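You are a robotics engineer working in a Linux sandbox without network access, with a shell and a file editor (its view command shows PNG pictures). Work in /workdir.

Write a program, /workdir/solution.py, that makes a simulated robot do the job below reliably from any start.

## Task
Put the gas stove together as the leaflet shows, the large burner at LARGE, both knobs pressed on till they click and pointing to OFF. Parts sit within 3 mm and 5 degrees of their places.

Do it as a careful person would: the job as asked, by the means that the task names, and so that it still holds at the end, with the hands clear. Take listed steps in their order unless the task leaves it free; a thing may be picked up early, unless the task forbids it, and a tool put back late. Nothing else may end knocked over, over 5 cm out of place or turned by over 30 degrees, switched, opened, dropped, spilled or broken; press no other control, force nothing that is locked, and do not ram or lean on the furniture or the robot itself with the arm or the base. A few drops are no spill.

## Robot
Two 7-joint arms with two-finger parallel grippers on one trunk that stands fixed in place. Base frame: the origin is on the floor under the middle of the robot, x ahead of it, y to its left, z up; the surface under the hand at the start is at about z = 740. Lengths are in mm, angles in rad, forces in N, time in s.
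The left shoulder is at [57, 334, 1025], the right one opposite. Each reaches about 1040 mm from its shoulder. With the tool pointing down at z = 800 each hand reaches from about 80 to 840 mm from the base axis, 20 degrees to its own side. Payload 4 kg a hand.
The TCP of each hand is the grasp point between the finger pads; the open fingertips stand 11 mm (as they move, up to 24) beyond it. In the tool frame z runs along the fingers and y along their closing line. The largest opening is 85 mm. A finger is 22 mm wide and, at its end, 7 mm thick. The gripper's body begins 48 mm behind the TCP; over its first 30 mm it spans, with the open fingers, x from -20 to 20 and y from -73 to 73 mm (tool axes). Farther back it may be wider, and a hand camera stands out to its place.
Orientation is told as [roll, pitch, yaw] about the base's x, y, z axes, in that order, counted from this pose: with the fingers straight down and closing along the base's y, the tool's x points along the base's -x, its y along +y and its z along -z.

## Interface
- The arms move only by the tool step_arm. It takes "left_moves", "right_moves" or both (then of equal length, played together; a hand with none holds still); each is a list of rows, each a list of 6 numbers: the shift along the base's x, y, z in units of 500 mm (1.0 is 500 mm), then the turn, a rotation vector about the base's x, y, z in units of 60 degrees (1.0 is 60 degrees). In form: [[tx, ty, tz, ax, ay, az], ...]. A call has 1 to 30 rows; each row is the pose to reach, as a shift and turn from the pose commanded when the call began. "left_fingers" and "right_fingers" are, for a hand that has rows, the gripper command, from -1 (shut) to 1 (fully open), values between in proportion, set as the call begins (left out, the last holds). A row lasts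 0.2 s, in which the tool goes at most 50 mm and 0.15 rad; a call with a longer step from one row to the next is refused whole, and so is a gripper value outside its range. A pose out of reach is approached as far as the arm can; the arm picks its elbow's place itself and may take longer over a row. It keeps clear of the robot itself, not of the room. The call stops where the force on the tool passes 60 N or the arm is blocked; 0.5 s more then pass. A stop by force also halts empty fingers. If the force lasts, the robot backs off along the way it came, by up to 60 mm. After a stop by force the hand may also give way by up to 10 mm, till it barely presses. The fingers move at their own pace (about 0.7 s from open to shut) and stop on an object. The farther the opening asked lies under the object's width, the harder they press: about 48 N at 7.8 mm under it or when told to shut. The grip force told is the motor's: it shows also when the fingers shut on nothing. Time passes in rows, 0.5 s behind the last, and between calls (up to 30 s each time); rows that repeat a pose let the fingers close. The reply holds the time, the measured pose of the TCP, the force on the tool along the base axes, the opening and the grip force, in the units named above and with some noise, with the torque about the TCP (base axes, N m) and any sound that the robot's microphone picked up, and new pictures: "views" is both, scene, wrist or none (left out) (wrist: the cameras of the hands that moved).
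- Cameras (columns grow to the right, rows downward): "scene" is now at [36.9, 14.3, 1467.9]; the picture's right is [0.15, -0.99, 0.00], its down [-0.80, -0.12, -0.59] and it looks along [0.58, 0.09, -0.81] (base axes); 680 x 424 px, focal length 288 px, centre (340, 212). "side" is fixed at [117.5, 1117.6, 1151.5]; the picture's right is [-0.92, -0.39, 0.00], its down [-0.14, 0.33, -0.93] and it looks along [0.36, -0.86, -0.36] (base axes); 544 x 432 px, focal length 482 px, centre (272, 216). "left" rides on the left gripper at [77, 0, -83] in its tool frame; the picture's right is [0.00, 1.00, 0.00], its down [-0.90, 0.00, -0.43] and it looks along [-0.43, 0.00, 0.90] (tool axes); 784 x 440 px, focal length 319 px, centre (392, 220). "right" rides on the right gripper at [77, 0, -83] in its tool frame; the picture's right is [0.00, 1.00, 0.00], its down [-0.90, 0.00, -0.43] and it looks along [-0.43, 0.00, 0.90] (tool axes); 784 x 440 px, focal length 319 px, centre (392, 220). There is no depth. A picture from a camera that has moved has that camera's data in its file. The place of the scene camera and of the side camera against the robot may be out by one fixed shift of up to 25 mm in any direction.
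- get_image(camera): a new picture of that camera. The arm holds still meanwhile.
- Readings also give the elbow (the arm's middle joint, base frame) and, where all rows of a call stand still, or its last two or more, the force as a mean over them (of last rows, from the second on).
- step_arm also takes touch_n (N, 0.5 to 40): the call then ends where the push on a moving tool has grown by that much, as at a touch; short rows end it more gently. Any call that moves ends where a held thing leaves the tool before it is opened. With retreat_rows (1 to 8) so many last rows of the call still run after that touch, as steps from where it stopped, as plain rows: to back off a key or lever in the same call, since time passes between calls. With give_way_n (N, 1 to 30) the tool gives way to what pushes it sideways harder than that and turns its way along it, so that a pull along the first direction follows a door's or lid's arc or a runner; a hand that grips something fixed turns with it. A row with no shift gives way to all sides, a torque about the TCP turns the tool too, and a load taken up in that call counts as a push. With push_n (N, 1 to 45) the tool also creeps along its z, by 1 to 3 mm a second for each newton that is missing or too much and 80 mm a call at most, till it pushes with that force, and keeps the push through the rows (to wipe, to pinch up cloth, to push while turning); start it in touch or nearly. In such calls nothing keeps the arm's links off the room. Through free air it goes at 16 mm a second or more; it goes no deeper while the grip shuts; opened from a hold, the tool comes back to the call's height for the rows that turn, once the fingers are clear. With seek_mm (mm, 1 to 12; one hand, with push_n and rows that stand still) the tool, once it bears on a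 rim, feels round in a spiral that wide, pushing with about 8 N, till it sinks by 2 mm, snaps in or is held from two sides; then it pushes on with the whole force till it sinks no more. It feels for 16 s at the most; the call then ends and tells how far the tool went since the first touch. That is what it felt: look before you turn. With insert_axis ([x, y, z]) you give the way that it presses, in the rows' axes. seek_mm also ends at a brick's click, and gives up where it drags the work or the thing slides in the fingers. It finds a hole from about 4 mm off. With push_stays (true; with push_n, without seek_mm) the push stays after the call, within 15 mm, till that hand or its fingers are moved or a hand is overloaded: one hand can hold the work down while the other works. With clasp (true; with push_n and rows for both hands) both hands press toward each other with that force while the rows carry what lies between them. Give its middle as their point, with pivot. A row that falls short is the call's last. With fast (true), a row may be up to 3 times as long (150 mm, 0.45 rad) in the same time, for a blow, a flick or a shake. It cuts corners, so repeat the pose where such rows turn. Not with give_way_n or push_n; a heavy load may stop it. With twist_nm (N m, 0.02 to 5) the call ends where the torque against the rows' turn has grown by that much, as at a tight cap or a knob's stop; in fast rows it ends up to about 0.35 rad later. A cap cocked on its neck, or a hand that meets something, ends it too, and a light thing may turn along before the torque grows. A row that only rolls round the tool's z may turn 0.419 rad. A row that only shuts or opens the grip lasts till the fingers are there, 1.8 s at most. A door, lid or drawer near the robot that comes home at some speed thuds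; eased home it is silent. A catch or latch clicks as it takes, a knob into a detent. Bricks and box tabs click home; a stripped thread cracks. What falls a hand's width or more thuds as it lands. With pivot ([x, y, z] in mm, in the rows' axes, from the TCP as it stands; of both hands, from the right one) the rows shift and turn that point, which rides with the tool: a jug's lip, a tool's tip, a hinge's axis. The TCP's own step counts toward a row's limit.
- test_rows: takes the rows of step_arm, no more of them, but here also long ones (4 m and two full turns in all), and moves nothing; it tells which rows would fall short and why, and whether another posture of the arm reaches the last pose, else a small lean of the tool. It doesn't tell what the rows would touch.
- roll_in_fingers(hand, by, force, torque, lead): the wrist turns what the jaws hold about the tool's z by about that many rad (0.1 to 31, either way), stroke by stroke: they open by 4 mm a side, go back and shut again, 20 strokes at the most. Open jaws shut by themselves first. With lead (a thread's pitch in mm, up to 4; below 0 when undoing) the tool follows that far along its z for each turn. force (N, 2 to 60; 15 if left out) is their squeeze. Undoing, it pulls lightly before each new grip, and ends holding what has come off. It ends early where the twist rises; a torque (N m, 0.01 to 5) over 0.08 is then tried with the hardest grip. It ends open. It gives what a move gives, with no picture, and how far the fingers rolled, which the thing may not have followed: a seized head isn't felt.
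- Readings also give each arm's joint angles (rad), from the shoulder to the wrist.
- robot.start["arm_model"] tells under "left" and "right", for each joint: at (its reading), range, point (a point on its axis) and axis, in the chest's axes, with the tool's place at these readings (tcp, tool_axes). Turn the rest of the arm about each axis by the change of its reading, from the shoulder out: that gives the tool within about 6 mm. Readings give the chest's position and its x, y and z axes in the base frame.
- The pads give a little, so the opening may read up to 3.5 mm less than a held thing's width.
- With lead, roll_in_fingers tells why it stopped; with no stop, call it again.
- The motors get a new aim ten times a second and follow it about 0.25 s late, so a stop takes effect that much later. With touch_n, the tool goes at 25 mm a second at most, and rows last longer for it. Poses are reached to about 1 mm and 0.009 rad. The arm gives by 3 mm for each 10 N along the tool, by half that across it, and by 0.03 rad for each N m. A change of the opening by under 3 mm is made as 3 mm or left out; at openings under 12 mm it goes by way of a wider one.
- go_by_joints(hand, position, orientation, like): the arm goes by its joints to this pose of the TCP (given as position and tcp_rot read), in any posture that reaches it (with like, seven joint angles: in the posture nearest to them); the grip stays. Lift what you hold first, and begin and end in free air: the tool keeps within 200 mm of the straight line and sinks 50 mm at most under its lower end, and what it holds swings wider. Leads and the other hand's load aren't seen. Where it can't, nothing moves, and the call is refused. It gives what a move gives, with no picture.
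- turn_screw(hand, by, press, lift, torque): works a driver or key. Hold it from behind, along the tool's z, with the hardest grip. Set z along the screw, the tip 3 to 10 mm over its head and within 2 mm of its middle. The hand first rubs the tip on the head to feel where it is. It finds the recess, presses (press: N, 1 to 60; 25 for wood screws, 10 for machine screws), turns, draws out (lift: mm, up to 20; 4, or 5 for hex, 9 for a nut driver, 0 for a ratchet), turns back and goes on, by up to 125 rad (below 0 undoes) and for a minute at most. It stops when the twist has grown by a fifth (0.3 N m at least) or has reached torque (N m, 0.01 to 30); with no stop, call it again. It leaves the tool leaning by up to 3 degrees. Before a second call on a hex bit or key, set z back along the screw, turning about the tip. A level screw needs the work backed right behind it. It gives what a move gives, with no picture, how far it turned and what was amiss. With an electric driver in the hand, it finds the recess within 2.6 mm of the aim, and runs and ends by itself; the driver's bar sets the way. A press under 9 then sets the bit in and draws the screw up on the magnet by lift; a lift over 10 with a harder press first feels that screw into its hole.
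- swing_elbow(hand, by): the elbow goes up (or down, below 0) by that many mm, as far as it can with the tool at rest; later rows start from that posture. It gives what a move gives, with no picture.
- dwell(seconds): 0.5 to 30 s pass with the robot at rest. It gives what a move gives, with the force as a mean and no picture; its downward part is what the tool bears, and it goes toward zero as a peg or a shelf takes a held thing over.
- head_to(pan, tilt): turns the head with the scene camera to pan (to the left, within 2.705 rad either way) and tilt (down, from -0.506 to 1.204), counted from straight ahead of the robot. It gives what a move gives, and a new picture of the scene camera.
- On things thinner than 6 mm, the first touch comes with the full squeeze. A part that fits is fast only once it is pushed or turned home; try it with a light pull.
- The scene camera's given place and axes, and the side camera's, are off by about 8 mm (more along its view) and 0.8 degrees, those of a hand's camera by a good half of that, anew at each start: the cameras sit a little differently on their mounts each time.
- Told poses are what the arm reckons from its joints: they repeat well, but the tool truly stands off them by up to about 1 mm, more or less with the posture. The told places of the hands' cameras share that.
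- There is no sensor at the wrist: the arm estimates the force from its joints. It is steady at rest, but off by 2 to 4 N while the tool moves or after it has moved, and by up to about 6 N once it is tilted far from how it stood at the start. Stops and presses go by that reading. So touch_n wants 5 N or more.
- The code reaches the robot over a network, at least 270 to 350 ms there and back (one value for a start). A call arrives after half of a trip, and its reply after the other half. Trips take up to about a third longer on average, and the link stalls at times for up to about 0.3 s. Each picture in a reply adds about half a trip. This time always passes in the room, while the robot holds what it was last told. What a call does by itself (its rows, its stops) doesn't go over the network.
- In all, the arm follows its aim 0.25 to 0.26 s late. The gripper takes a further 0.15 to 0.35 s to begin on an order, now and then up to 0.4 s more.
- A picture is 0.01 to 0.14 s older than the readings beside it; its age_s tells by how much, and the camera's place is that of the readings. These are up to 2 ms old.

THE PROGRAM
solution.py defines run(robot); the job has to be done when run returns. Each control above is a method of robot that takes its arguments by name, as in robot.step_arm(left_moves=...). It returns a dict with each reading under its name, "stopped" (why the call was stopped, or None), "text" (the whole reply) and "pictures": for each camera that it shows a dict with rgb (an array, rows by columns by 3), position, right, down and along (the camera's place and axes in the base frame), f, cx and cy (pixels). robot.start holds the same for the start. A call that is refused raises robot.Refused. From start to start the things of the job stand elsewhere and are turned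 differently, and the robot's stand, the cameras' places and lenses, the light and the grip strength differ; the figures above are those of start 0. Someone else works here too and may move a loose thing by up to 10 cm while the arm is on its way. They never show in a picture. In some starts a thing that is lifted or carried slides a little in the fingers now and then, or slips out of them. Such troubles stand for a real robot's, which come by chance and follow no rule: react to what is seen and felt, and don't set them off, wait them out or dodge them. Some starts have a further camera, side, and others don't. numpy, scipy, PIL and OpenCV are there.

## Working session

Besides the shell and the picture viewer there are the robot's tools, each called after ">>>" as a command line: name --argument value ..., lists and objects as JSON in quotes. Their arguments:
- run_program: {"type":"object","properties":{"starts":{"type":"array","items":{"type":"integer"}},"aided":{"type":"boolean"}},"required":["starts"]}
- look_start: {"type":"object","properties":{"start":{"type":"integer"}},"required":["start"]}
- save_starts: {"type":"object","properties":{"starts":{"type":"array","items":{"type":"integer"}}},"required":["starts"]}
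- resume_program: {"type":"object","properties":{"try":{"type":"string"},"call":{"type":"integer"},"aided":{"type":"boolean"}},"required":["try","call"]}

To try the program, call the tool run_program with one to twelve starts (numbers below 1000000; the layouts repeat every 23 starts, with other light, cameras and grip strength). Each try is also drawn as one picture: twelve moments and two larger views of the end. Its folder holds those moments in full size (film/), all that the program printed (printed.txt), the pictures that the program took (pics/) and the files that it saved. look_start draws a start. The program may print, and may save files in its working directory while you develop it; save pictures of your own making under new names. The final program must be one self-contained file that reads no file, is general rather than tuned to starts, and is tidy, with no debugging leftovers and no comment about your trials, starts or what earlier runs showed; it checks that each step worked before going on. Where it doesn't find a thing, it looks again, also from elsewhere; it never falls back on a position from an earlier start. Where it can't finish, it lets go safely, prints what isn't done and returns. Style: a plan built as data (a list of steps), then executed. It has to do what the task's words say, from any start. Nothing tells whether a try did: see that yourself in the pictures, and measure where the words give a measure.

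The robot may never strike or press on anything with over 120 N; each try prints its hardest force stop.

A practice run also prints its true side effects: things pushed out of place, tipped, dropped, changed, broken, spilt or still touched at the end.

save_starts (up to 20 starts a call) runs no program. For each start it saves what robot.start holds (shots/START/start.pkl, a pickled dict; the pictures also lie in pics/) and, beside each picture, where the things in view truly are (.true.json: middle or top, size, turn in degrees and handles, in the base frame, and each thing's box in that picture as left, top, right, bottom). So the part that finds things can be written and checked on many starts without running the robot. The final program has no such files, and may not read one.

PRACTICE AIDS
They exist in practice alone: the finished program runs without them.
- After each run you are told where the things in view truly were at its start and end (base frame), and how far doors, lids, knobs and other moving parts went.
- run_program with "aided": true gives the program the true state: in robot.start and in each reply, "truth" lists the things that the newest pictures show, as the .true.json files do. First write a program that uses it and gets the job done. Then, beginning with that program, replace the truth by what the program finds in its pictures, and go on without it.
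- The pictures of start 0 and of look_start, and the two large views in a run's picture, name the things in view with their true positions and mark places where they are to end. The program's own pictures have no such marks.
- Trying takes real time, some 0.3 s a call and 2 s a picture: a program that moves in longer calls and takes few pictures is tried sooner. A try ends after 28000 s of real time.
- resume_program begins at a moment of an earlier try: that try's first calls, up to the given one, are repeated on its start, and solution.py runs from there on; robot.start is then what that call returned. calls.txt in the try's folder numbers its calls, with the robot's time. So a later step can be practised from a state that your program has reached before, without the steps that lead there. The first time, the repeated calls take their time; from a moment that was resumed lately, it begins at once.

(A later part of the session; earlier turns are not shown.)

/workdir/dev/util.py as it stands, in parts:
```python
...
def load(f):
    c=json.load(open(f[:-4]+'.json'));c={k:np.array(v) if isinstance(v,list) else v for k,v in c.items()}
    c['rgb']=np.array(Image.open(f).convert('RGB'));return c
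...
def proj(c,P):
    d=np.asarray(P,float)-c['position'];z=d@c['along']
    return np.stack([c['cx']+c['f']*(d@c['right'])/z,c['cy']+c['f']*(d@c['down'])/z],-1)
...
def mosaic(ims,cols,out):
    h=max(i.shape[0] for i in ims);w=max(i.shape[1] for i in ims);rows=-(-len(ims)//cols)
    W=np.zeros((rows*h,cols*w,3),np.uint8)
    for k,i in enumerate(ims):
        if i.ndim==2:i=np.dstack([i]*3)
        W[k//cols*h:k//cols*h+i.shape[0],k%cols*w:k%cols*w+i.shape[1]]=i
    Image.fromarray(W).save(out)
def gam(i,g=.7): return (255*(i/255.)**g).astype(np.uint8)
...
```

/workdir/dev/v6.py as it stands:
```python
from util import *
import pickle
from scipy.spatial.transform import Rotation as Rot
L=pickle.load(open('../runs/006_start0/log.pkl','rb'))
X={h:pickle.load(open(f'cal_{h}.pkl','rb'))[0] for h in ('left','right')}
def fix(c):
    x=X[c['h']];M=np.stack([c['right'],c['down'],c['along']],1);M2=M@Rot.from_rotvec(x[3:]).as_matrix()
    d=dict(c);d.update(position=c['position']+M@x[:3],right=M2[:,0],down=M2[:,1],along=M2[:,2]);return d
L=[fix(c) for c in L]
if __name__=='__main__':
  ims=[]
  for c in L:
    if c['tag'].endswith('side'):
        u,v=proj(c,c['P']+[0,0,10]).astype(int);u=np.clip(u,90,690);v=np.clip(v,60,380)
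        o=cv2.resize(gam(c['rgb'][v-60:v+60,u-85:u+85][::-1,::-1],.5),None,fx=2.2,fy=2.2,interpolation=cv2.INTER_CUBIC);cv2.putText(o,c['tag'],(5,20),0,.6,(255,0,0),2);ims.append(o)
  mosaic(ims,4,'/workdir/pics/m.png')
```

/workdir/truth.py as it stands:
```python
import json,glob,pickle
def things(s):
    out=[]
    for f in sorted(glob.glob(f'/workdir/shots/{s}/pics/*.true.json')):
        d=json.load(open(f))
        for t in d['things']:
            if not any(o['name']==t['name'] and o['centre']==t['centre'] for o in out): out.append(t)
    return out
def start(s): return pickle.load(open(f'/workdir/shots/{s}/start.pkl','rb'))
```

View /workdir/pics/m.png

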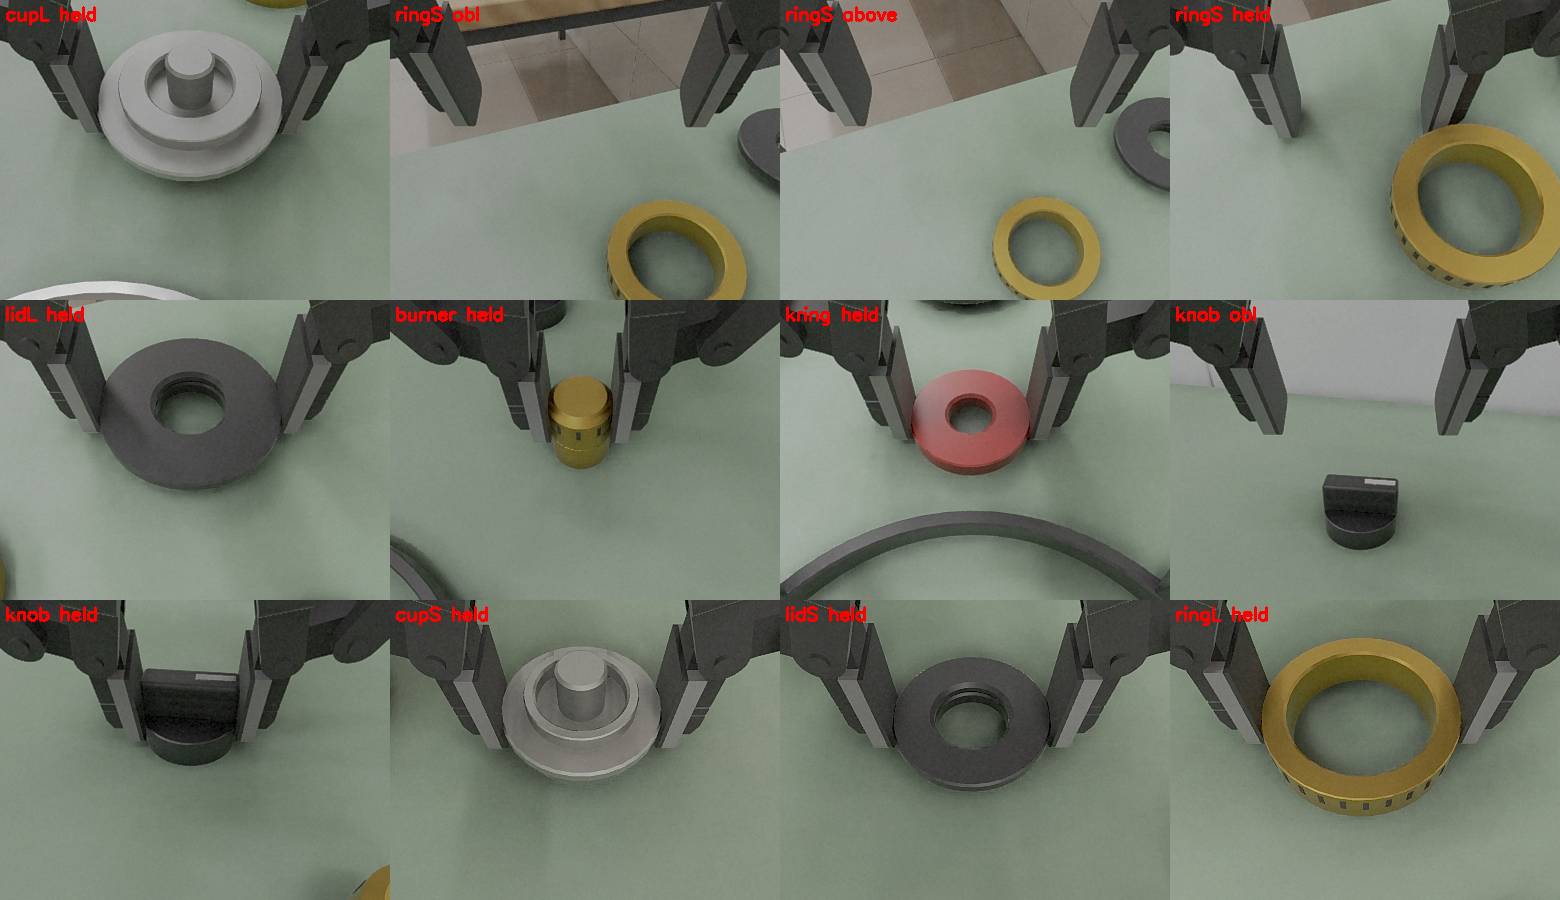

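```bash
cd /workdir/dev; cat > meas.py <<'E'
from v6 import *
np.set_printoptions(precision=2,suppress=True,linewidth=200)
import glob
def l4(n,h='left'):
    c=load(f'../runs/004_start0/pics/{n}_{h}.png');c['h']=h;return fix(c)
def polar(c,P,r):
    a=np.linspace(0,2*np.pi,120,endpoint=False)
    Q=np.stack([P[0]+r[None]*np.cos(a)[:,None],P[1]+r[None]*np.sin(a)[:,None],P[2]+0*a[:,None]*r[None]],-1)
    uv=proj(c,Q).astype(np.float32)-.5
    im=cv2.remap(c['rgb'].astype(np.float32),uv[...,0],uv[...,1],cv2.INTER_CUBIC)
    return np.sqrt(np.linalg.norm(np.gradient(cv2.GaussianBlur(im,(0,0),1.2,sigmaY=.1),axis=1),axis=2)).mean(0)
def peaks(c,P,r0,rmax,name):
    from scipy.optimize import minimize
    rr=np.arange(r0-2,r0+2,.1);best=max(((polar(c,[P[0]+i,P[1]+j,P[2]],rr).max(),i,j) for i in np.arange(-3,3.1,.5) for j in np.arange(-3,3.1,.5)))
    s=minimize(lambda t:-polar(c,[P[0]+t[0],P[1]+t[1],P[2]],rr).max(),[best[1]+.01,best[2]+.01],method='Nelder-Mead',options=dict(initial_simplex=np.array([[0,0],[.3,0],[0,.3]])+best[1:],xatol=.02,fatol=1e-4))
    P=[P[0]+s.x[0],P[1]+s.x[1],P[2]];r=np.arange(1,rmax,.1);g=polar(c,P,r)
    from scipy.signal import find_peaks
    k,_=find_peaks(g,prominence=.08);print(name,np.array(P),[(round(float(r[i]),1),round(float(g[i]),2)) for i in k]);return P
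if __name__=='__main__':
    T={c['tag']:c for c in L}
    peaks(l4('025'),[519,237.5,826],11,22,'post');peaks(l4('025'),[519,237.5,824],18,22,'post824')
    c=l4('036');peaks(c,[380.6,154.4,830],2.5,12,'spindle');peaks(c,[380.6,154.4,818],8.5,12,'boss')
    c=l4('046');peaks(c,[376,486,754],76,80,'tray top');peaks(c,[376,486,742],19,80,'tray floor')
    c=l4('056')
    for z,r in ((775,7.5),(765,25),(759,34)):peaks(c,[400,628,z],r,36,'cupL')
    for z,r in ((775,7.5),(765,19),(759,28)):peaks(T['cupS above'],[366,-443,z],r,36,'cupS')
    peaks(l4('066'),[446,729,755],28,31,'ringS');peaks(T['ringL above'],[482,-455,755],34,36,'ringL')
    peaks(T['lidL above'],[574,713,751],35,38,'lidL');peaks(T['lidS above'],[590,-511,751],29,38,'lidS')
    peaks(T['kring above'],[577,609,748],24,27,'kring');peaks(T['burner held'],[736,430,774],11,16,'burner')
    ims=[]
    def zoom(c,P,w,h,k):
        u,v=proj(c,P).astype(int);return cv2.resize(gam(c['rgb'][max(0,v-h):v+h,max(0,u-w):u+w][::-1,::-1],.6),None,fx=k,fy=k,interpolation=cv2.INTER_CUBIC)
    B=[c for c in L if c['tag']=='big']
    ims=[zoom(B[0],[629,-308,770],190,150,2),zoom(B[1],[629,-308,770],190,150,2),zoom(l4('041'),[380.6,154.4,820],47,37,8),zoom(T['knob held'],[812,493,754],76,60,5)]
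    mosaic(ims,2,'/workdir/pics/m.png')
E
python3 meas.py
```

```text
post [519.   237.54 826.  ] [(1.5, 0.75), (2.0, 0.74), (10.2, 1.42), (10.9, 5.29), (11.5, 1.78), (13.2, 0.81), (14.4, 0.8), (16.4, 2.39), (17.8, 1.72), (20.7, 0.86)]
post824 [519.27 237.52 824.  ] [(1.7, 0.72), (10.3, 1.4), (11.0, 5.18), (13.4, 0.82), (14.7, 0.82), (16.6, 2.43), (18.0, 1.81)]
spindle [380.6 154.1 830. ] [(1.6, 2.07), (2.2, 5.18), (2.9, 4.74), (7.1, 3.74), (7.5, 3.58), (10.3, 0.98)]
boss [380.63 154.13 818.  ] [(1.9, 2.66), (3.0, 4.21), (3.6, 2.64), (5.9, 0.8), (7.0, 1.4), (7.7, 4.14), (8.3, 5.63), (9.0, 1.67), (10.6, 0.95)]
tray top [376.08 486.24 754.  ] [(3.9, 0.66), (6.2, 0.65), (16.1, 1.87), (18.1, 1.53), (18.8, 1.69), (58.1, 0.73), (63.6, 2.28), (72.5, 3.53), (73.4, 1.27), (75.7, 4.12)]
tray floor [376.19 486.22 742.  ] [(5.6, 0.69), (15.7, 1.09), (17.6, 1.49), (18.6, 3.89), (19.6, 1.31), (40.4, 0.63), (63.2, 0.71), (66.0, 3.65), (67.0, 1.33), (75.5, 2.06), (78.8, 2.36)]
cupL [400.67 627.71 775.  ] [(1.5, 0.6), (3.8, 0.69), (6.1, 1.06), (7.0, 3.06), (7.9, 2.22), (8.8, 1.39), (12.5, 1.61), (14.2, 2.22), (15.2, 2.22), (22.4, 1.13), (23.1, 1.24), (24.0, 1.27), (29.4, 1.37), (32.0, 1.41)]
cupL [400.71 627.77 765.  ] [(7.3, 1.82), (8.2, 2.73), (15.0, 2.91), (15.8, 3.79), (16.8, 1.28), (24.3, 2.19), (25.1, 1.56), (32.5, 2.0)]
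cupL [400.73 627.81 759.  ] [(3.8, 0.64), (7.0, 1.6), (8.0, 2.1), (9.1, 1.54), (15.0, 3.26), (16.0, 3.11), (24.6, 1.34), (25.4, 1.67), (32.1, 1.1), (33.0, 3.03)]
cupS [ 364.63 -441.05  775.  ] [(1.4, 0.7), (2.6, 0.72), (7.8, 3.84), (10.4, 1.47), (13.7, 1.56), (17.7, 1.88), (21.4, 1.55), (22.9, 1.18), (31.2, 1.11)]
cupS [ 364.7  -441.32  765.  ] [(2.1, 0.93), (3.8, 1.66), (9.5, 1.31), (12.8, 1.4), (14.7, 3.06), (15.4, 3.06), (18.4, 3.11), (23.6, 1.38), (26.9, 1.1), (28.7, 1.42)]
cupS [ 364.69 -441.17  759.  ] [(1.4, 1.97), (7.4, 1.74), (13.1, 1.81), (15.6, 2.14), (16.1, 2.22), (18.0, 2.69), (21.5, 1.03), (27.1, 2.95)]
ringS [445.94 728.64 755.  ] [(1.4, 0.66), (4.9, 0.63), (8.9, 0.68), (12.7, 0.84), (19.4, 2.28), (20.2, 2.33), (27.7, 2.35)]
ringL [ 479.51 -454.77  755.  ] [(2.0, 0.76), (18.3, 0.99), (25.0, 3.2), (33.1, 2.81), (35.5, 1.0)]
lidL [574.45 711.77 751.  ] [(1.3, 0.79), (4.7, 0.78), (9.0, 1.25), (11.0, 1.12), (12.2, 1.03), (13.6, 1.77), (15.0, 1.43), (34.5, 2.9), (37.5, 0.87)]
lidS [ 587.54 -510.01  751.  ] [(1.7, 0.75), (3.8, 0.81), (6.5, 0.9), (11.1, 1.44), (12.1, 1.4), (13.0, 1.68), (14.8, 1.38), (27.4, 1.52), (28.2, 2.6), (31.4, 0.94)]
kring [577.72 608.08 748.  ] [(2.8, 0.91), (4.2, 0.94), (6.2, 1.21), (8.6, 2.2), (10.2, 2.14), (23.6, 2.56)]
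burner [735.09 429.6  774.  ] [(1.9, 0.74), (2.9, 0.73), (9.7, 2.8), (14.7, 1.38), (15.5, 1.34)]
```

View /workdir/pics/m.png

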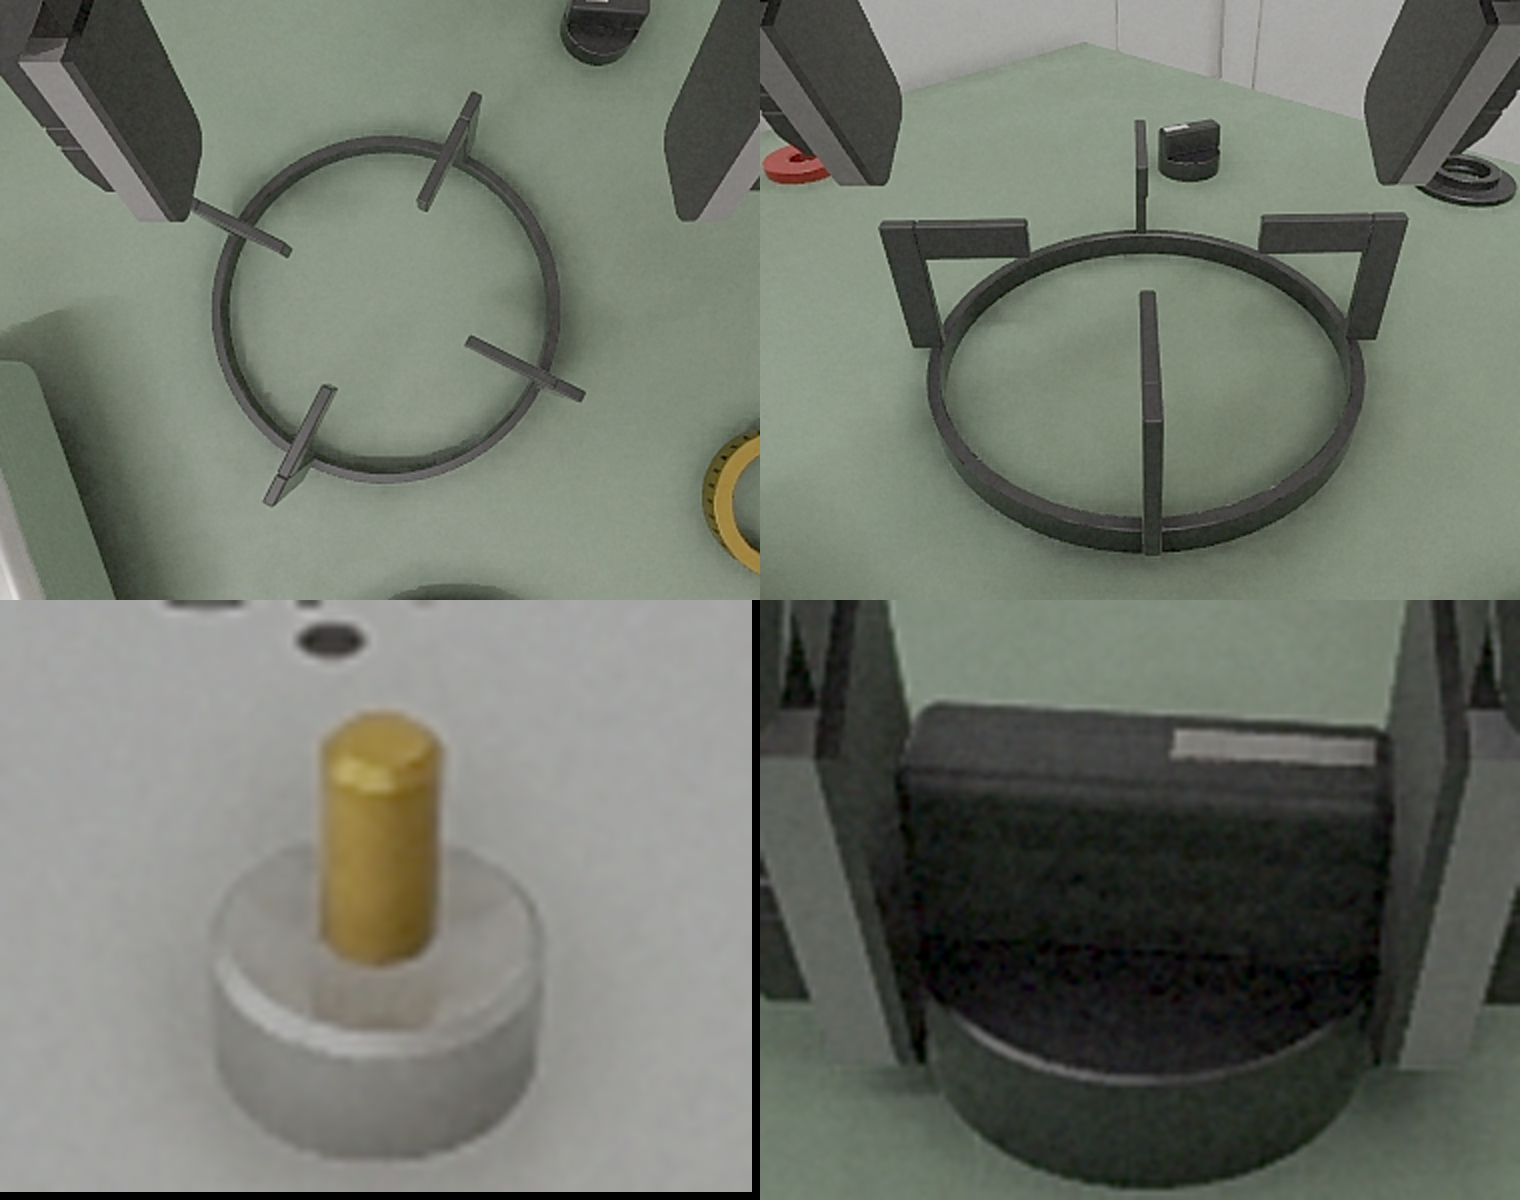

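```bash
mkdir -p /workdir/src; cd /workdir/src; cat > 10_geometry.py <<'E'
"""Puts the gas stove together as its leaflet shows.

The plan is a list of steps, one for each part. Lengths are in mm, angles in rad, forces in N.
"""
from dataclasses import dataclass, field

import cv2
import numpy as np
from scipy.optimize import least_squares
from scipy.spatial.transform import Rotation

UP = np.array([0.0, 0.0, 1.0])
TABLE_Z = 740.0


# ---------------------------------------------------------------------------------------------
# Poses
# ---------------------------------------------------------------------------------------------

def vec(*values):
    return np.array(values, float)


def norm(v):
    return float(np.linalg.norm(v))


def wrap(angle, period=2 * np.pi):
    return (angle + period / 2) % period - period / 2


def turn(rotvec):
    return Rotation.from_rotvec(rotvec).as_matrix()


def rotvec_of(matrix):
    return Rotation.from_matrix(matrix).as_rotvec()


def turn_between(a, b):
    """The smallest turn that brings the unit vector a to b."""
    axis = np.cross(a, b)
    if norm(axis) < 1e-9:
        return np.eye(3) if a @ b > 0 else turn(vec(np.pi, 0, 0))
    return turn(axis / norm(axis) * np.arctan2(norm(axis), a @ b))


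def heading(angle):
    return vec(np.cos(angle), np.sin(angle), 0)


class Pose:
    """A place p with axes R."""

    def __init__(self, p, R=None):
        self.p = np.array(p, float)
        self.R = np.eye(3) if R is None else R

    def __matmul__(self, other):
        return Pose(self.out(other.p), self.R @ other.R)

    def inverse(self):
        return Pose(-self.R.T @ self.p, self.R.T)

    def out(self, points):
        return np.asarray(points, float) @ self.R.T + self.p

    def into(self, points):
        return (np.asarray(points, float) - self.p) @ self.R

    def shifted(self, by):
        return Pose(self.p + by, self.R)

    def at_height(self, z):
        return Pose(vec(self.p[0], self.p[1], z), self.R)

    @property
    def yaw(self):
        return float(np.arctan2(self.R[1, 0], self.R[0, 0]))

    @property
    def tilt(self):
        return float(np.arccos(np.clip(self.R[2, 2], -1, 1)))


def flat_pose(p, yaw=0.0):
    return Pose(p, turn(UP * yaw))


# ---------------------------------------------------------------------------------------------
# Shapes of the parts: origin in the middle of the underside, z up
# ---------------------------------------------------------------------------------------------

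@dataclass
class Tube:
    inner: float
    outer: float
    bottom: float
    top: float
    flare: float = 0.0

    def holds(self, points, shrink):
        z = points[..., 2]
        r = np.hypot(points[..., 0], points[..., 1]) - self.flare * (z - self.bottom)
        inner = self.inner + shrink if self.inner else -1
        return (r > inner) & (r < self.outer - shrink) & (z > self.bottom + shrink) & (z < self.top - shrink)


@dataclass
class Block:
    low: tuple
    high: tuple
    yaw: float = 0.0

    def holds(self, points, shrink):
        local = points @ turn(UP * self.yaw)
        return np.all((local > vec(*self.low) + shrink) & (local < vec(*self.high) - shrink), axis=-1)

    def corners(self):
        grid = np.stack(np.meshgrid(*zip(self.low, self.high), indexing='ij'), -1).reshape(-1, 3)
        return grid @ turn(UP * self.yaw).T

    def distance(self, points):
        """Signed distance of points from a block that is not turned."""
        beyond = np.maximum(vec(*self.low) - points, points - vec(*self.high))
        return np.linalg.norm(np.maximum(beyond, 0), axis=-1) + np.minimum(beyond.max(-1), 0)


def circle(radius, z):
    """Points and tangents along a round edge."""
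    a = np.linspace(0, 2 * np.pi, int(np.clip(radius * 2.4, 20, 120)), endpoint=False)
    return np.stack([radius * np.cos(a), radius * np.sin(a), z + 0 * a, -np.sin(a), np.cos(a), 0 * a], 1)


def line(a, b, yaw=0.0, spacing=3.0):
    """Points and tangents along a straight edge."""
    a, b = turn(UP * yaw) @ vec(*a), turn(UP * yaw) @ vec(*b)
    count = max(2, int(norm(b - a) / spacing))
    along = (np.arange(count)[:, None] + 0.5) / count
    return np.hstack([a + along * (b - a), np.tile((b - a) / norm(b - a), (count, 1))])


@dataclass(eq=False)
class Shape:
    name: str
    colour: str
    radius: float
    height: float
    solids: list
    edges: list
    period: float = 0.0     # the turn after which the part looks the same; 0 for a round one
    _clouds: dict = field(default_factory=dict)

    def __post_init__(self):
        self.edges = np.vstack(self.edges)

    def holds(self, points, shrink=0.0):
        return np.any([solid.holds(points, shrink) for solid in self.solids], axis=0)

    def cloud(self, spacing):
        """Points that fill the part, about that far apart."""
        if spacing not in self._clouds:
            side = np.arange(0.7, self.radius, 1.4)
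            side = np.r_[-side, side]
            grid = np.stack(np.meshgrid(side, side, np.arange(0.5, self.height, 1.0)), -1).reshape(-1, 3)
            grid = grid[self.holds(grid)]
            outward = grid[np.argsort(-np.linalg.norm(grid, axis=1))]
            self._clouds[spacing] = outward[np.unique(np.floor(outward / spacing), axis=0, return_index=True)[1]]
        return self._clouds[spacing]


def cup_shape(name, r):
    return Shape(name, 'grey', r, 35,
                 [Tube(18.75, 23, 0, 14.5), Tube(0, r, 14, 19), Tube(15, r - 9, 18, 25), Tube(0, 8, 18, 35)],
                 [circle(r - 0.4, 18.6), circle(r - 0.4, 14.4), circle(r - 9.4, 24.6), circle(15.4, 24.6),
                  circle(7.4, 34.6), circle(23, 0)])


def flame_ring_shape(name, r):
    return Shape(name, 'brass', r, 15, [Tube(r - 8.25, r, 0, 15)],
                 [circle(r - 0.3, 14.7), circle(r - 8, 14.7), circle(r - 0.3, 0.3), circle(r - 8, 0.3)])


def lid_shape(name, r):
    return Shape(name, 'dark', r, 11, [Tube(14, r, 7, 11), Tube(14, r - 10, 0, 8)],
                 [circle(r - 0.3, 10.7), circle(r - 0.3, 7.3), circle(14.4, 10.6), circle(14.2, 0.3),
                  circle(r - 10.3, 0.3)])


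def support_shape():
    solids, edges = [Tube(77.5, 82.5, 0, 10)], [circle(r, z) for r in (77.7, 82.3) for z in (0.2, 9.8)]
    for yaw in np.pi / 4 + np.arange(4) * np.pi / 2:
        solids += [Block((78, -2.5, 10), (91, 2.5, 66), yaw), Block((40, -2.5, 53), (80, 2.5, 66), yaw)]
        for y in (-2.3, 2.3):
            edges += [line((42, y, 65.8), (89, y, 65.8), yaw), line((42, y, 53.2), (76, y, 53.2), yaw),
                      line((90.8, y, 14), (90.8, y, 64), yaw), line((78.2, y, 14), (78.2, y, 51), yaw)]
    return Shape('pan support', 'dark', 92, 66, solids, edges, np.pi / 2)


def knob_shape():
    """The white mark on the fin points along x."""
    edges = [circle(18.8, 0.3), circle(18.7, 13.7)]
    for side in (-1, 1):
        edges += [line((-17, 4.6 * side, 27.6), (17, 4.6 * side, 27.6)),
                  line((18.6 * side, -4, 27.6), (18.6 * side, 4, 27.6)),
                  line((4, 1.5 * side, 28), (17, 1.5 * side, 28), spacing=1.0)]
    return Shape('knob', 'dark', 19.5, 28, [Tube(0, 19, 0, 14), Block((-19, -5, 13), (19, 5, 28))], edges, 2 * np.pi)


TRAY = Shape('drip tray', 'grey', 76, 14, [Tube(18.75, 68.5, 0, 2), Tube(64.9, 68.4, 0, 14, 0.54)],
             [circle(75.8, 13.9), circle(72.6, 14), circle(66, 2), circle(18.7, 1.5)])
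CUP = {'LARGE': cup_shape('large burner cup', 34), 'SMALL': cup_shape('small burner cup', 28)}
BURNER = Shape('centre burner', 'brass', 13, 34, [Tube(0, 13, 0, 31), Tube(0, 10.5, 30, 34)],
               [circle(10, 34), circle(13, 31), circle(12.8, 0.2)]
               + [line((13, 0, 2), (13, 0, 3), a) for a in ()])
FLAME_RING = {'LARGE': flame_ring_shape('large flame ring', 34), 'SMALL': flame_ring_shape('small flame ring', 28)}
LID = {'LARGE': lid_shape('large burner lid', 35), 'SMALL': lid_shape('small burner lid', 29)}
SUPPORT = support_shape()
KNOB_RING = Shape('knob ring', 'red', 24, 8, [Tube(9.25, 24, 0, 8)],
                  [circle(23.7, 7.7), circle(23.7, 0.3), circle(9.7, 7.7), circle(9.3, 0.3)])
KNOB = knob_shape()
SHAPES = [TRAY, *CUP.values(), BURNER, *FLAME_RING.values(), *LID.values(), SUPPORT, KNOB_RING, KNOB]

POST = Shape('burner post', 'grey', 18, 16, [Tube(0, 18, 0, 14.5), Tube(0, 16.5, 14, 16)], [circle(11, 16)])
SPINDLE = Shape('spindle', 'brass', 8.5, 20, [Tube(0, 8.5, 0, 8), Tube(0, 3, 7, 20)],
                [circle(2.6, 19.7), circle(3, 8), circle(8.1, 7.7)])

# The stove's frame: on its top, midway between the burner posts, x to the back (where OFF is).
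STOVE_HEIGHT = 70.0
STOVE_BODY = Block((-185, -260, -STOVE_HEIGHT), (115, 260, 0))
GAS_PIPE = Block((115, -206, -50), (152, -194, -30))
POST_AT = {side: vec(0, 135 * side, 0) for side in (1, -1)}
SPINDLE_AT = {side: vec(-143, 60 * side, 0) for side in (1, -1)}
LABEL_AT = {side: vec(-133, 185 * side, 0) for side in (1, -1)}
STOVE_MARKS = [mark for side in (1, -1) for mark in (      # place, colour, radius of a disc as large
    (vec(0, 135 * side, 16), 'dark', 11.0), (vec(-107.2, 60 * side, 0), 'dark', 2.0),
    (vec(-138.8, 60 * side + 36, 0), 'red', 5.6), (vec(-172.7, 60 * side, 0), 'red', 2.6))]

# The leaflet's frame: in the middle of its lower edge, x to the back.
LEAFLET_HALF_WIDTH = 210.0
LEAFLET_TOP = vec(170, 0, 244)


@dataclass(eq=False)
class Thing:
    shape: Shape
    pose: Pose
    score: float = 1.0


# ---------------------------------------------------------------------------------------------
# The gripper, in tool axes
# ---------------------------------------------------------------------------------------------

CAMERA_AT = vec(77, 0, -83)
CAMERA_ALONG = vec(-0.431, 0, 0.902)
FINGERS_DOWN = np.diag([-1.0, 1.0, -1.0])


def tool_axes(roll, pitch, yaw):
    return Rotation.from_euler('xyz', [roll, pitch, yaw]).as_matrix() @ FINGERS_DOWN


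def fingertip(opening):
    """How far the fingertips stand beyond the TCP."""
    return float(np.sqrt(57.15 ** 2 - (opening / 2 - 5.7) ** 2) - 32.8)


def finger_blocks(opening):
    t, h = fingertip(opening), opening / 2
    blocks = []
    for x, near, far, back, front in ((11, h, h + 7.5, t - 38, t), (9, h, h + 14, t - 40, t - 6),
                                      (15, max(h - 8, 0), h + 31, t - 58, t - 38),
                                      (20, max(h - 25, 0), min(73, h + 48), -62, t - 54)):
        blocks += [Block((-x, near, back), (x, far, front)), Block((-x, -far, back), (x, -near, front))]
    return blocks


BODY_BLOCKS = [Block((-20, -42, -105), (20, 42, -48)), Block((-20, -73, -100), (20, 73, -60)),
               Block((-44, -44, -350), (44, 44, -103)), Block((40, -18, -125), (98, 18, -78)),
               Block((-60, -22, -125), (-38, 22, -83)), Block((30, -50, -178), (82, 50, -138))]
E
cat > 20_vision.py <<'E'


# ---------------------------------------------------------------------------------------------
# Pictures
# ---------------------------------------------------------------------------------------------

def sample(image, uv, method=cv2.INTER_LINEAR):
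    """The picture's values at the places uv (any shape, last axis column and row); 0 outside."""
    flat = np.clip(uv.reshape(-1, 2), -9, 9999).astype(np.float32)
    count = len(flat)
    flat = np.vstack([flat, np.zeros((1024 - count % 1024, 2), np.float32)]).reshape(-1, 1024, 2)
    values = cv2.remap(image, flat, None, method)
    return values.reshape(-1, *image.shape[2:])[:count].reshape(*uv.shape[:-1], *image.shape[2:])


def disc(radius):
    return cv2.getStructuringElement(cv2.MORPH_ELLIPSE, (2 * radius + 1, 2 * radius + 1))


def table_colour(rgb):
    """The colour of the green table top in this picture, or None if little of it shows."""
    small = cv2.resize(rgb, None, fx=0.25, fy=0.25, interpolation=cv2.INTER_AREA).reshape(-1, 3) + 1.0
    green = np.log(small[:, 1] ** 2 / (small[:, 0] * small[:, 2])) / 2
    chosen = small[(green > 0.12) & (small[:, 1] > small[:, 0] * 1.04) & (small[:, 1] > 50)]
    return np.median(chosen, axis=0) if len(chosen) > 0.04 * len(small) else None


class View:
    """A picture with the true pose of its camera; `free` marks what the robot does not hide."""

    def __init__(self, picture, mount=None, table=None):
        self.rgb = np.asarray(picture['rgb'])
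        self.f, self.centre = picture['f'], vec(picture['cx'], picture['cy']) - 0.5
        axes = np.stack([picture['right'], picture['down'], picture['along']], 1).astype(float)
        self.told = Pose(picture['position'], turn(rotvec_of(axes)))
        self.camera = self.told if mount is None else self.told @ mount
        self.free = np.zeros(self.rgb.shape[:2], np.uint8)
        self.free[2:-2, 2:-2] = 1
        seen = table_colour(self.rgb)
        self.table = seen if seen is not None else table
        self.tone = cv2.GaussianBlur(np.sqrt(self.rgb.astype(np.float32) + 4), (0, 0), 0.6)
        self._colours = None

    def project(self, points):
        local = self.camera.into(points)
        return self.centre + self.f * local[..., :2] / np.maximum(local[..., 2:], 1.0)

    def shows(self, points):
        return sample(self.free, self.project(points), cv2.INTER_NEAREST) > 0

    def outline(self, corners, margin):
        """Mask of the convex body with these corners."""
        mask = np.zeros_like(self.free)
        pairs = corners[:, None, None] + np.linspace(0, 1, 9)[:, None] * (corners[None] - corners[:, None])[:, :, None]
        points = pairs.reshape(-1, 3)
        points = points[self.camera.into(points)[:, 2] > 8]
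        if len(points) > 2:
            cv2.fillConvexPoly(mask, cv2.convexHull(np.round(self.project(points)).astype(np.int32)), 1)
        return cv2.dilate(mask, disc(margin)) if margin else mask

    def hide(self, pose, blocks, margin):
        for block in blocks:
            self.free &= 1 - self.outline(pose.out(block.corners()), margin)

    def colour(self, name):
        """Mask of one colour class, judged against the table's green."""
        if self._colours is None:
            table = vec(115, 140, 115) if self.table is None else self.table
            relative = np.log((cv2.GaussianBlur(self.rgb.astype(np.float32), (0, 0), 0.7) + 6) / (table + 6))
            red, blue = relative[..., 0] - relative[..., 1], relative[..., 2] - relative[..., 1]
            light = relative.mean(-1)
            is_red = (red > 0.5) & (red - blue < 1.6 * red) & (blue > -0.2)
            brass = (red - blue > 0.38) & (red > 0.12) & ~is_red
            neutral = (red + blue > 0.2) & ~is_red & ~brass
            dark = ((neutral & (light < -0.33)) | (light < -1.05)) & ~is_red & ~brass
            grey = neutral & (light > -0.4)
            self._colours = {'red': is_red, 'brass': brass, 'dark': dark, 'grey': grey,
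                             'green': ~(is_red | brass | dark | grey)}
        return self._colours[name].astype(np.float32)


def square(centre, half, step, R=None):
    """A level grid of points round centre."""
    side = np.arange(-np.ceil(half / step), np.ceil(half / step) + 1) * step
    grid = np.stack([*np.meshgrid(side, side, indexing='ij'), np.zeros((len(side),) * 2)], -1)
    return Pose(centre, R).out(grid)


# ---------------------------------------------------------------------------------------------
# Fitting a shape to the edges in a picture
# ---------------------------------------------------------------------------------------------

EDGE_STRONG = 0.22      # change of tone per pixel


def hidden_by(thing, points, eye):
    """Which points the thing hides from the eye."""
    local = thing.pose.into(points)
    rays = thing.pose.into(eye) - local
    rays /= np.linalg.norm(rays, axis=1, keepdims=True)
    middle = UP * thing.shape.height / 2
    reach = np.hypot(thing.shape.radius, thing.shape.height / 2)
    nearest = ((middle - local) * rays).sum(1, keepdims=True)
    along = np.maximum(nearest + np.arange(-reach, reach, 1.0), 0.8)
    return thing.shape.holds(local[:, None] + along[..., None] * rays[:, None], 0.45).any(1)


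def visible_edges(view, thing, others=()):
    """The thing's edge points that the view shows (in the thing's frame), and their normals in the picture."""
    edges = thing.shape.edges
    points = thing.pose.out(edges[:, :3])
    keep = view.shows(points)
    for blocker in (thing, *others):
        if keep.any():
            keep[keep] = ~hidden_by(blocker, points[keep], view.camera.p)
    edges, points = edges[keep], points[keep]
    tangents = view.project(points + 0.5 * edges[:, 3:] @ thing.pose.R.T) - view.project(points)
    tangents /= np.linalg.norm(tangents, axis=1, keepdims=True) + 1e-9
    return edges[:, :3], np.stack([-tangents[:, 1], tangents[:, 0]], 1)


def edge_strength(view, uv, normals):
    step = sample(view.tone, uv + 0.6 * normals) - sample(view.tone, uv - 0.6 * normals)
    return np.sqrt((step ** 2).mean(-1)) / 1.2


def best_shift(view, thing, shifts, others=()):
    """The shift of the thing that lays its edges best on the picture's, and how well (0 to 1)."""
    points, normals = visible_edges(view, thing, others)
    if len(points) < 12:
        return np.zeros(3), 0.0
    every = max(1, len(points) // 160)
    uv = view.project(thing.pose.out(points[::every])[None] + shifts[:, None])
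    scores = np.tanh(edge_strength(view, uv, normals[::every]) / (2 * EDGE_STRONG)).mean(1)
    return shifts[scores.argmax()], float(scores.max())


def nearest_edges(view, uv, normals, reach):
    """For each point, how far along its normal the picture has an edge, and that edge's strength."""
    offsets = np.arange(-reach - 0.5, reach + 0.6, 0.5)
    tangents = np.stack([normals[:, 1], -normals[:, 0]], 1)
    places = uv[:, None] + offsets[:, None] * normals[:, None]
    strength = np.mean([edge_strength(view, places + side * tangents[:, None], normals[:, None])
                        for side in (-1, 0, 1)], axis=0)
    left, middle, right = strength[:, :-2], strength[:, 1:-1], strength[:, 2:]
    peaks = np.where((middle >= left) & (middle > right), middle, 0)
    index = (np.sqrt(peaks) * np.exp(-0.5 * (offsets[1:-1] / reach) ** 2)).argmax(1)
    rows = np.arange(len(uv))
    a, b, c = left[rows, index], middle[rows, index], right[rows, index]
    fine = np.clip(0.5 * (a - c) / np.minimum(a - 2 * b + c, -1e-6), -0.5, 0.5)
    return offsets[1:-1][index] + 0.5 * fine, peaks[rows, index]


def fit_edges(views, thing, spread, others=(), frame=None, reaches=(3.0, 2.0, 1.5, 1.5)):
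    """Refines the thing's pose on the edges in the views.

    spread holds how far it may shift and turn, along and about the axes of frame. The score of the
    result is the share of its visible edges that the pictures bear out.
    """
    frame = np.eye(3) if frame is None else frame
    spread, pivot = np.asarray(spread, float), thing.pose.out(UP * thing.shape.height / 2)

    def moved(x):
        R = turn(frame @ (x[3:] * spread[3:]))
        return Pose(pivot + frame @ (x[:3] * spread[:3]) + R @ (thing.pose.p - pivot), R @ thing.pose.R)

    x, score = np.zeros(6), 0.0
    for reach in reaches:
        pose, slopes, errors, strengths = moved(x), [], [], []
        nudged = [moved(x + 0.01 * axis) for axis in np.eye(6)]
        for view in views:
            points, normals = visible_edges(view, Thing(thing.shape, pose), others)
            if len(points):
                uv = view.project(pose.out(points))
                error, strength = nearest_edges(view, uv, normals, reach)
                slopes.append(np.stack([((view.project(n.out(points)) - uv) * normals).sum(1) / 0.01
                                        for n in nudged], 1))
                errors.append(error)
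                strengths.append(strength)
        if sum(map(len, errors)) < 12:
            return Thing(thing.shape, thing.pose, 0.0)
        slopes, errors, strengths = np.vstack(slopes), np.concatenate(errors), np.concatenate(strengths)
        trust = np.clip(strengths / EDGE_STRONG - 0.35, 0, 1.5)
        step = np.zeros(6)
        for _ in range(6):
            weights = trust / (1 + ((errors - slopes @ step) / (0.35 * reach)) ** 2)
            step = np.linalg.solve(slopes.T @ (weights[:, None] * slopes) + np.eye(6),
                                   slopes.T @ (weights * errors) - x)
        x = x + step
        score = float(np.mean((np.abs(errors - slopes @ step) < 0.9) & (strengths > 0.6 * EDGE_STRONG)))
    return Thing(thing.shape, moved(x), score)


def knob_direction(view, pose):
    """The knob's pose turned about its axis so that x points to the white mark; None if none shows."""
    angles = np.arange(0, 2 * np.pi, 0.04)
    radii = np.arange(5.0, 16.1, 1.0)
    spokes = np.stack([np.outer(np.cos(angles), radii), np.outer(np.sin(angles), radii),
                       np.full((len(angles), len(radii)), KNOB.height)], -1)
    points = pose.out(spokes)
    light = sample(view.tone, view.project(points)).min(-1) * view.shows(points)
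    spoke = light.mean(1)
    contrast = spoke - np.maximum(np.roll(spoke, 11), np.roll(spoke, -11))
    if contrast.max() < 1.2:
        return None
    near = np.maximum(contrast - 0.5 * contrast.max(), 0) * (np.abs(wrap(angles - angles[contrast.argmax()])) < 0.5)
    angle = np.arctan2(near @ np.sin(angles), near @ np.cos(angles))
    return Pose(pose.p, pose.R @ turn(UP * angle))


# ---------------------------------------------------------------------------------------------
# Finding parts by colour and outline
# ---------------------------------------------------------------------------------------------

CELL = 2.0


def match_outline(view, thing, floor, search, mask, free):
    """Slides the thing's outline over the colour mask; gives the best place with its score."""
    eye, points = view.camera.p, thing.pose.out(thing.shape.cloud(1.4))
    shadow = eye + (points - eye) * ((eye[2] - floor) / (eye[2] - points[:, 2]))[:, None]
    centre = vec(*(shadow[:, :2].min(0) + shadow[:, :2].max(0)) / 2, floor)
    half = int(np.abs(shadow - centre)[:, :2].max() / CELL) + 5
    body = np.zeros((2 * half + 1,) * 2, np.uint8)
    cells = np.round((shadow - centre)[:, :2] / CELL).astype(int) + half
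    body[cells[:, 0], cells[:, 1]] = 1
    body = cv2.morphologyEx(body, cv2.MORPH_CLOSE, np.ones((2, 2), np.uint8)) | body
    halo = (cv2.dilate(body, disc(3)) - cv2.dilate(body, disc(1))).astype(np.float32)
    body = body.astype(np.float32)
    steps = int(search / CELL)
    uv = view.project(square(centre, (half + steps) * CELL - 0.01, CELL))
    seen = sample(free, uv, cv2.INTER_NEAREST).astype(np.float32)
    coloured = sample(mask, uv) * seen
    sums = [cv2.matchTemplate(image, kernel, cv2.TM_CCORR) for kernel in (body, halo) for image in (coloured, seen)]
    scores = sums[0] / np.maximum(sums[1], 0.75 * body.sum()) - sums[2] / np.maximum(sums[3], 0.3 * halo.sum())
    cell = np.unravel_index(scores.argmax(), scores.shape)
    shift = vec(cell[0] - steps, cell[1] - steps, 0) * CELL
    shift *= 1 - (points[:, 2].mean() - floor) / (eye[2] - floor)
    return Thing(thing.shape, thing.pose.shifted(shift), float(scores.max()))


def find_parts(view, shapes, floor, centre, half, free, attitudes=None):
    """All things of these shapes that lie on the level floor within a square round centre."""
    grid = square(vec(centre[0], centre[1], floor), half, CELL)
    uv = view.project(grid)
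    eye, found = view.camera.p, []
    steep = np.linalg.norm(grid[..., :2] - eye[:2], axis=-1) < 2.2 * (eye[2] - floor)
    for colour in sorted({shape.colour for shape in shapes}):
        mask = view.colour(colour)
        blobs = ((sample(mask * free, uv) > 0.5) & steep).astype(np.uint8)
        count, _, stats, middles = cv2.connectedComponentsWithStats(cv2.morphologyEx(blobs, cv2.MORPH_CLOSE, disc(1)))
        for (_, _, width, depth, area), (column, row) in zip(stats[1:], middles[1:]):
            extent = max(width, depth) * CELL
            for shape in shapes:
                if shape.colour != colour or not 1.3 * shape.radius < extent < 420 or area * CELL ** 2 < 300:
                    continue
                place = grid[int(row), int(column)]
                place = place + vec(*(eye - place)[:2], 0) * shape.height / 2 / (eye[2] - floor)
                for attitude in (attitudes(shape) if attitudes else [Pose(np.zeros(3))]):
                    found.append(match_turned(view, Thing(shape, attitude.shifted(place)), floor,
                                              max(extent / 2 - 0.6 * shape.radius, 14), mask, free))
    return distinct([thing for thing in found if thing.score > 0.55])


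def match_turned(view, thing, floor, search, mask, free):
    """Like match_outline, but also tries turns of a part that is not round."""
    best = match_outline(view, thing, floor, search, mask, free)
    if best.score < 0.2:
        return best
    step = 0.1 if thing.shape is SUPPORT else 0.5
    for turns in (np.arange(0, min(thing.shape.period, np.pi) + 1e-6, step), (-step / 2, 0, step / 2)):
        if not thing.shape.period:
            turns = (0,)
        best = max((match_outline(view, Thing(thing.shape, Pose(best.pose.p, turn(UP * angle) @ best.pose.R)),
                                  floor, 10, mask, free) for angle in turns), key=lambda t: t.score)
    return best


def middle_of(thing):
    return thing.pose.out(UP * thing.shape.height / 2)


def same_place(a, b):
    if (a.shape is SUPPORT) != (b.shape is SUPPORT):
        return False
    return norm((middle_of(a) - middle_of(b))[:2]) < max(a.shape.radius, b.shape.radius) + 5


def distinct(things):
    """Of things that claim the same place, the best."""
    kept = []
    for thing in sorted(things, key=lambda t: -t.score):
        if not any(same_place(thing, other) for other in kept):
            kept.append(thing)
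    return kept


ON_A_SURFACE = (3, 3, 0.05, 0.001, 0.001, 0.1)


def refine(view, thing, spread=ON_A_SURFACE, others=(), search=5.0):
    """The exact pose of a thing that stands within search of where it is thought to be."""
    shift, _ = best_shift(view, thing, square(np.zeros(3), search, 0.7).reshape(-1, 3), others)
    thing = Thing(thing.shape, thing.pose.shifted(shift))
    if thing.shape is KNOB and thing.pose.tilt < 0.5:
        pointed = knob_direction(view, thing.pose)
        if pointed is None:
            return Thing(KNOB, thing.pose, 0.0)
        shift, _ = best_shift(view, Thing(KNOB, pointed), square(np.zeros(3), 3, 0.5).reshape(-1, 3), others)
        thing = Thing(KNOB, knob_direction(view, pointed.shifted(shift)) or pointed)
    return fit_edges([view], thing, spread, others)
E
sed -i 's/               \[circle(10, 34), circle(13, 31), circle(12.8, 0.2)\]$/               [circle(10, 34), circle(13, 31), circle(12.8, 0.2)])/; /line((13, 0, 2)/d' 10_geometry.py
cd ../dev; cat > lib.py <<'E'
import glob,sys,pickle,json,time
sys.path.append('/workdir')
exec(compile(''.join(open(f).read() for f in sorted(glob.glob('/workdir/src/*.py'))),'src','exec'))
from util import mosaic,gam,load
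np.set_printoptions(precision=2,suppress=True,linewidth=200)
def overlay(view,things,k=4,half=None,others=()):
    t=things[0];uv=view.project(t.pose.out(t.shape.edges[:,:3]));c=(uv.min(0)+uv.max(0))/2
    h=half or (uv.max(0)-uv.min(0)).max()/2+8;k=380/(2*h)
    M=np.array([[-k,0,190+k*c[0]],[0,-k,190+k*c[1]]]);o=cv2.warpAffine(gam(view.rgb,.6),M,(380,380),flags=cv2.INTER_CUBIC)
    for t in things:
        p,n=visible_edges(view,t,others)
        for q in view.project(t.pose.out(p))@M[:,:2].T+M[:,2]: cv2.circle(o,(int(round(q[0])),int(round(q[1]))),1,(0,80,255),-1)
    cv2.putText(o,'%s %.2f'%(things[0].shape.name,things[0].score),(4,14),0,.45,(255,0,255),1);return o
E
cat > t_find.py <<'E'
from lib import *
from truth import things,start
NAME={'stove knob':'knob'}
ims=[];tot=0;miss=0
for s in map(int,sys.argv[1:]):
    S=start(s);T=things(s);st=[t for t in T if t['name']=='gas stove'][0]
    yaw=np.radians(st['yaw']+90);stove=flat_pose(vec(*st['centre'][:2],810)+heading(yaw)*17.5,yaw)
    for h in ('left','right'):
        v=View(S['pictures'][h]);v.hide(Pose(S[h+'_position'],tool_axes(*S[h+'_tcp_rot'])),finger_blocks(85),14)
        free=v.free&(1-v.outline(stove.out(STOVE_BODY.corners()),5))
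        t0=time.time();F=find_parts(v,SHAPES,740,(600,0),850,free);dt=time.time()-t0
        out=[]
        for f in F:
            c=[t for t in T if NAME.get(t['name'],t['name'])==f.shape.name and norm(f.pose.p[:2]-t['centre'][:2])<25]
            out.append(('' if c else '??')+'%s %.2f'%(''.join(w[0] for w in f.shape.name.split()),f.score)+('' if c else str(f.pose.p[:2].round())))
        ms=[t['name'] for t in T if t is not st and v.shows(np.array(t['centre'])+square(np.zeros(3),t['size'][0]/2+5,10)).all() and norm(v.camera.p[:2]-t['centre'][:2])<2*(v.camera.p[2]-740) and not any(norm(f.pose.p[:2]-t['centre'][:2])<25 for f in F)]
        print(s,h[0],'%.1fs'%dt,v.table,' | '.join(out),'MISS' if ms else '',ms or '')
        if len(ims)<8:
            o=np.zeros_like(v.rgb)
            for n,col in dict(red=(255,0,0),brass=(255,200,0),dark=(0,0,90),grey=(200,200,200),green=(0,120,0)).items(): o[v.colour(n)>0]=col
            o[free==0]//=2;ims.append(cv2.resize(o,None,fx=.66,fy=.66,interpolation=cv2.INTER_AREA))
mosaic(ims[:6],3,'/workdir/pics/m.png')
E
python3 t_find.py 0 1 7 15 19 9
```

```text
0 l 1.0s [ 97. 112.  95.] dt 0.95 | dt 0.85 | sfr 0.81 | kr 0.78 | lbc 0.77 | lbl 0.75 | ??k 0.63[ 717. -442.] | ??k 0.56[770. 800.]  
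0 r 0.4s [ 89. 102.  83.] dt 0.97 | cb 0.88 | lfr 0.85 | kr 0.83 | sbl 0.78 | ps 0.55  
1 l 0.4s [ 89. 102.  81.] kr 0.82 | lbl 0.80 | cb 0.79 | cb 0.78 | k 0.75 | lbc 0.71 MISS ['pan support']
1 r 0.3s [78. 90. 69.] dt 0.97 | lfr 0.85 | kr 0.84 | cb 0.83 | kr 0.83 | sbc 0.71 | sbl 0.70 MISS ['pan support']
7 l 0.5s [ 94. 112.  91.] dt 0.97 | ??sbl 0.80[447. 662.] | kr 0.80 | ??k 0.67[758. 775.] | ??k 0.67[ 681. -329.] | k 0.61  
7 r 0.4s [72. 84. 65.] kr 0.88 | cb 0.86 | lfr 0.82 | sbl 0.78 | ??sbc 0.68[829. -83.] | sbc 0.66 | ??k 0.65[ 680. -329.] MISS ['pan support']
15 l 0.6s [74. 78. 52.] dt 0.96 | sfr 0.79 | lbc 0.75 | ??k 0.69[788. 760.] | ??k 0.59[ 723. -433.] | ??sbc 0.57[731. 754.] | k 0.56  
15 r 0.5s [87. 97. 70.] dt 0.94 | lfr 0.89 | cb 0.84 | cb 0.79 | kr 0.79 | kr 0.74 | sbc 0.58  
19 l 0.6s [103. 116.  92.] dt 0.98 | sfr 0.86 | dt 0.85 | kr 0.78 | cb 0.78 | lbc 0.74 | ps 0.60 | ??k 0.59[ 678. -515.]  
19 r 0.4s [ 90. 105.  81.] dt 0.97 | lfr 0.89 | kr 0.86 | cb 0.77 | ??sbl 0.76[775. 320.] | cb 0.76 | sbl 0.68 | sbc 0.62 | k 0.62 | ??sbc 0.57[776. 217.]  
9 l 0.4s [ 95. 108.  87.] dt 0.91 | kr 0.82 | ??k 0.73[686. 527.] | cb 0.69  
9 r 0.4s [ 98. 116.  97.] lfr 0.88 | kr 0.83 | cb 0.81 | sbl 0.74 | ??k 0.68[ 862. -469.] | ??sbc 0.62[ 744. -256.] MISS ['pan support']
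```

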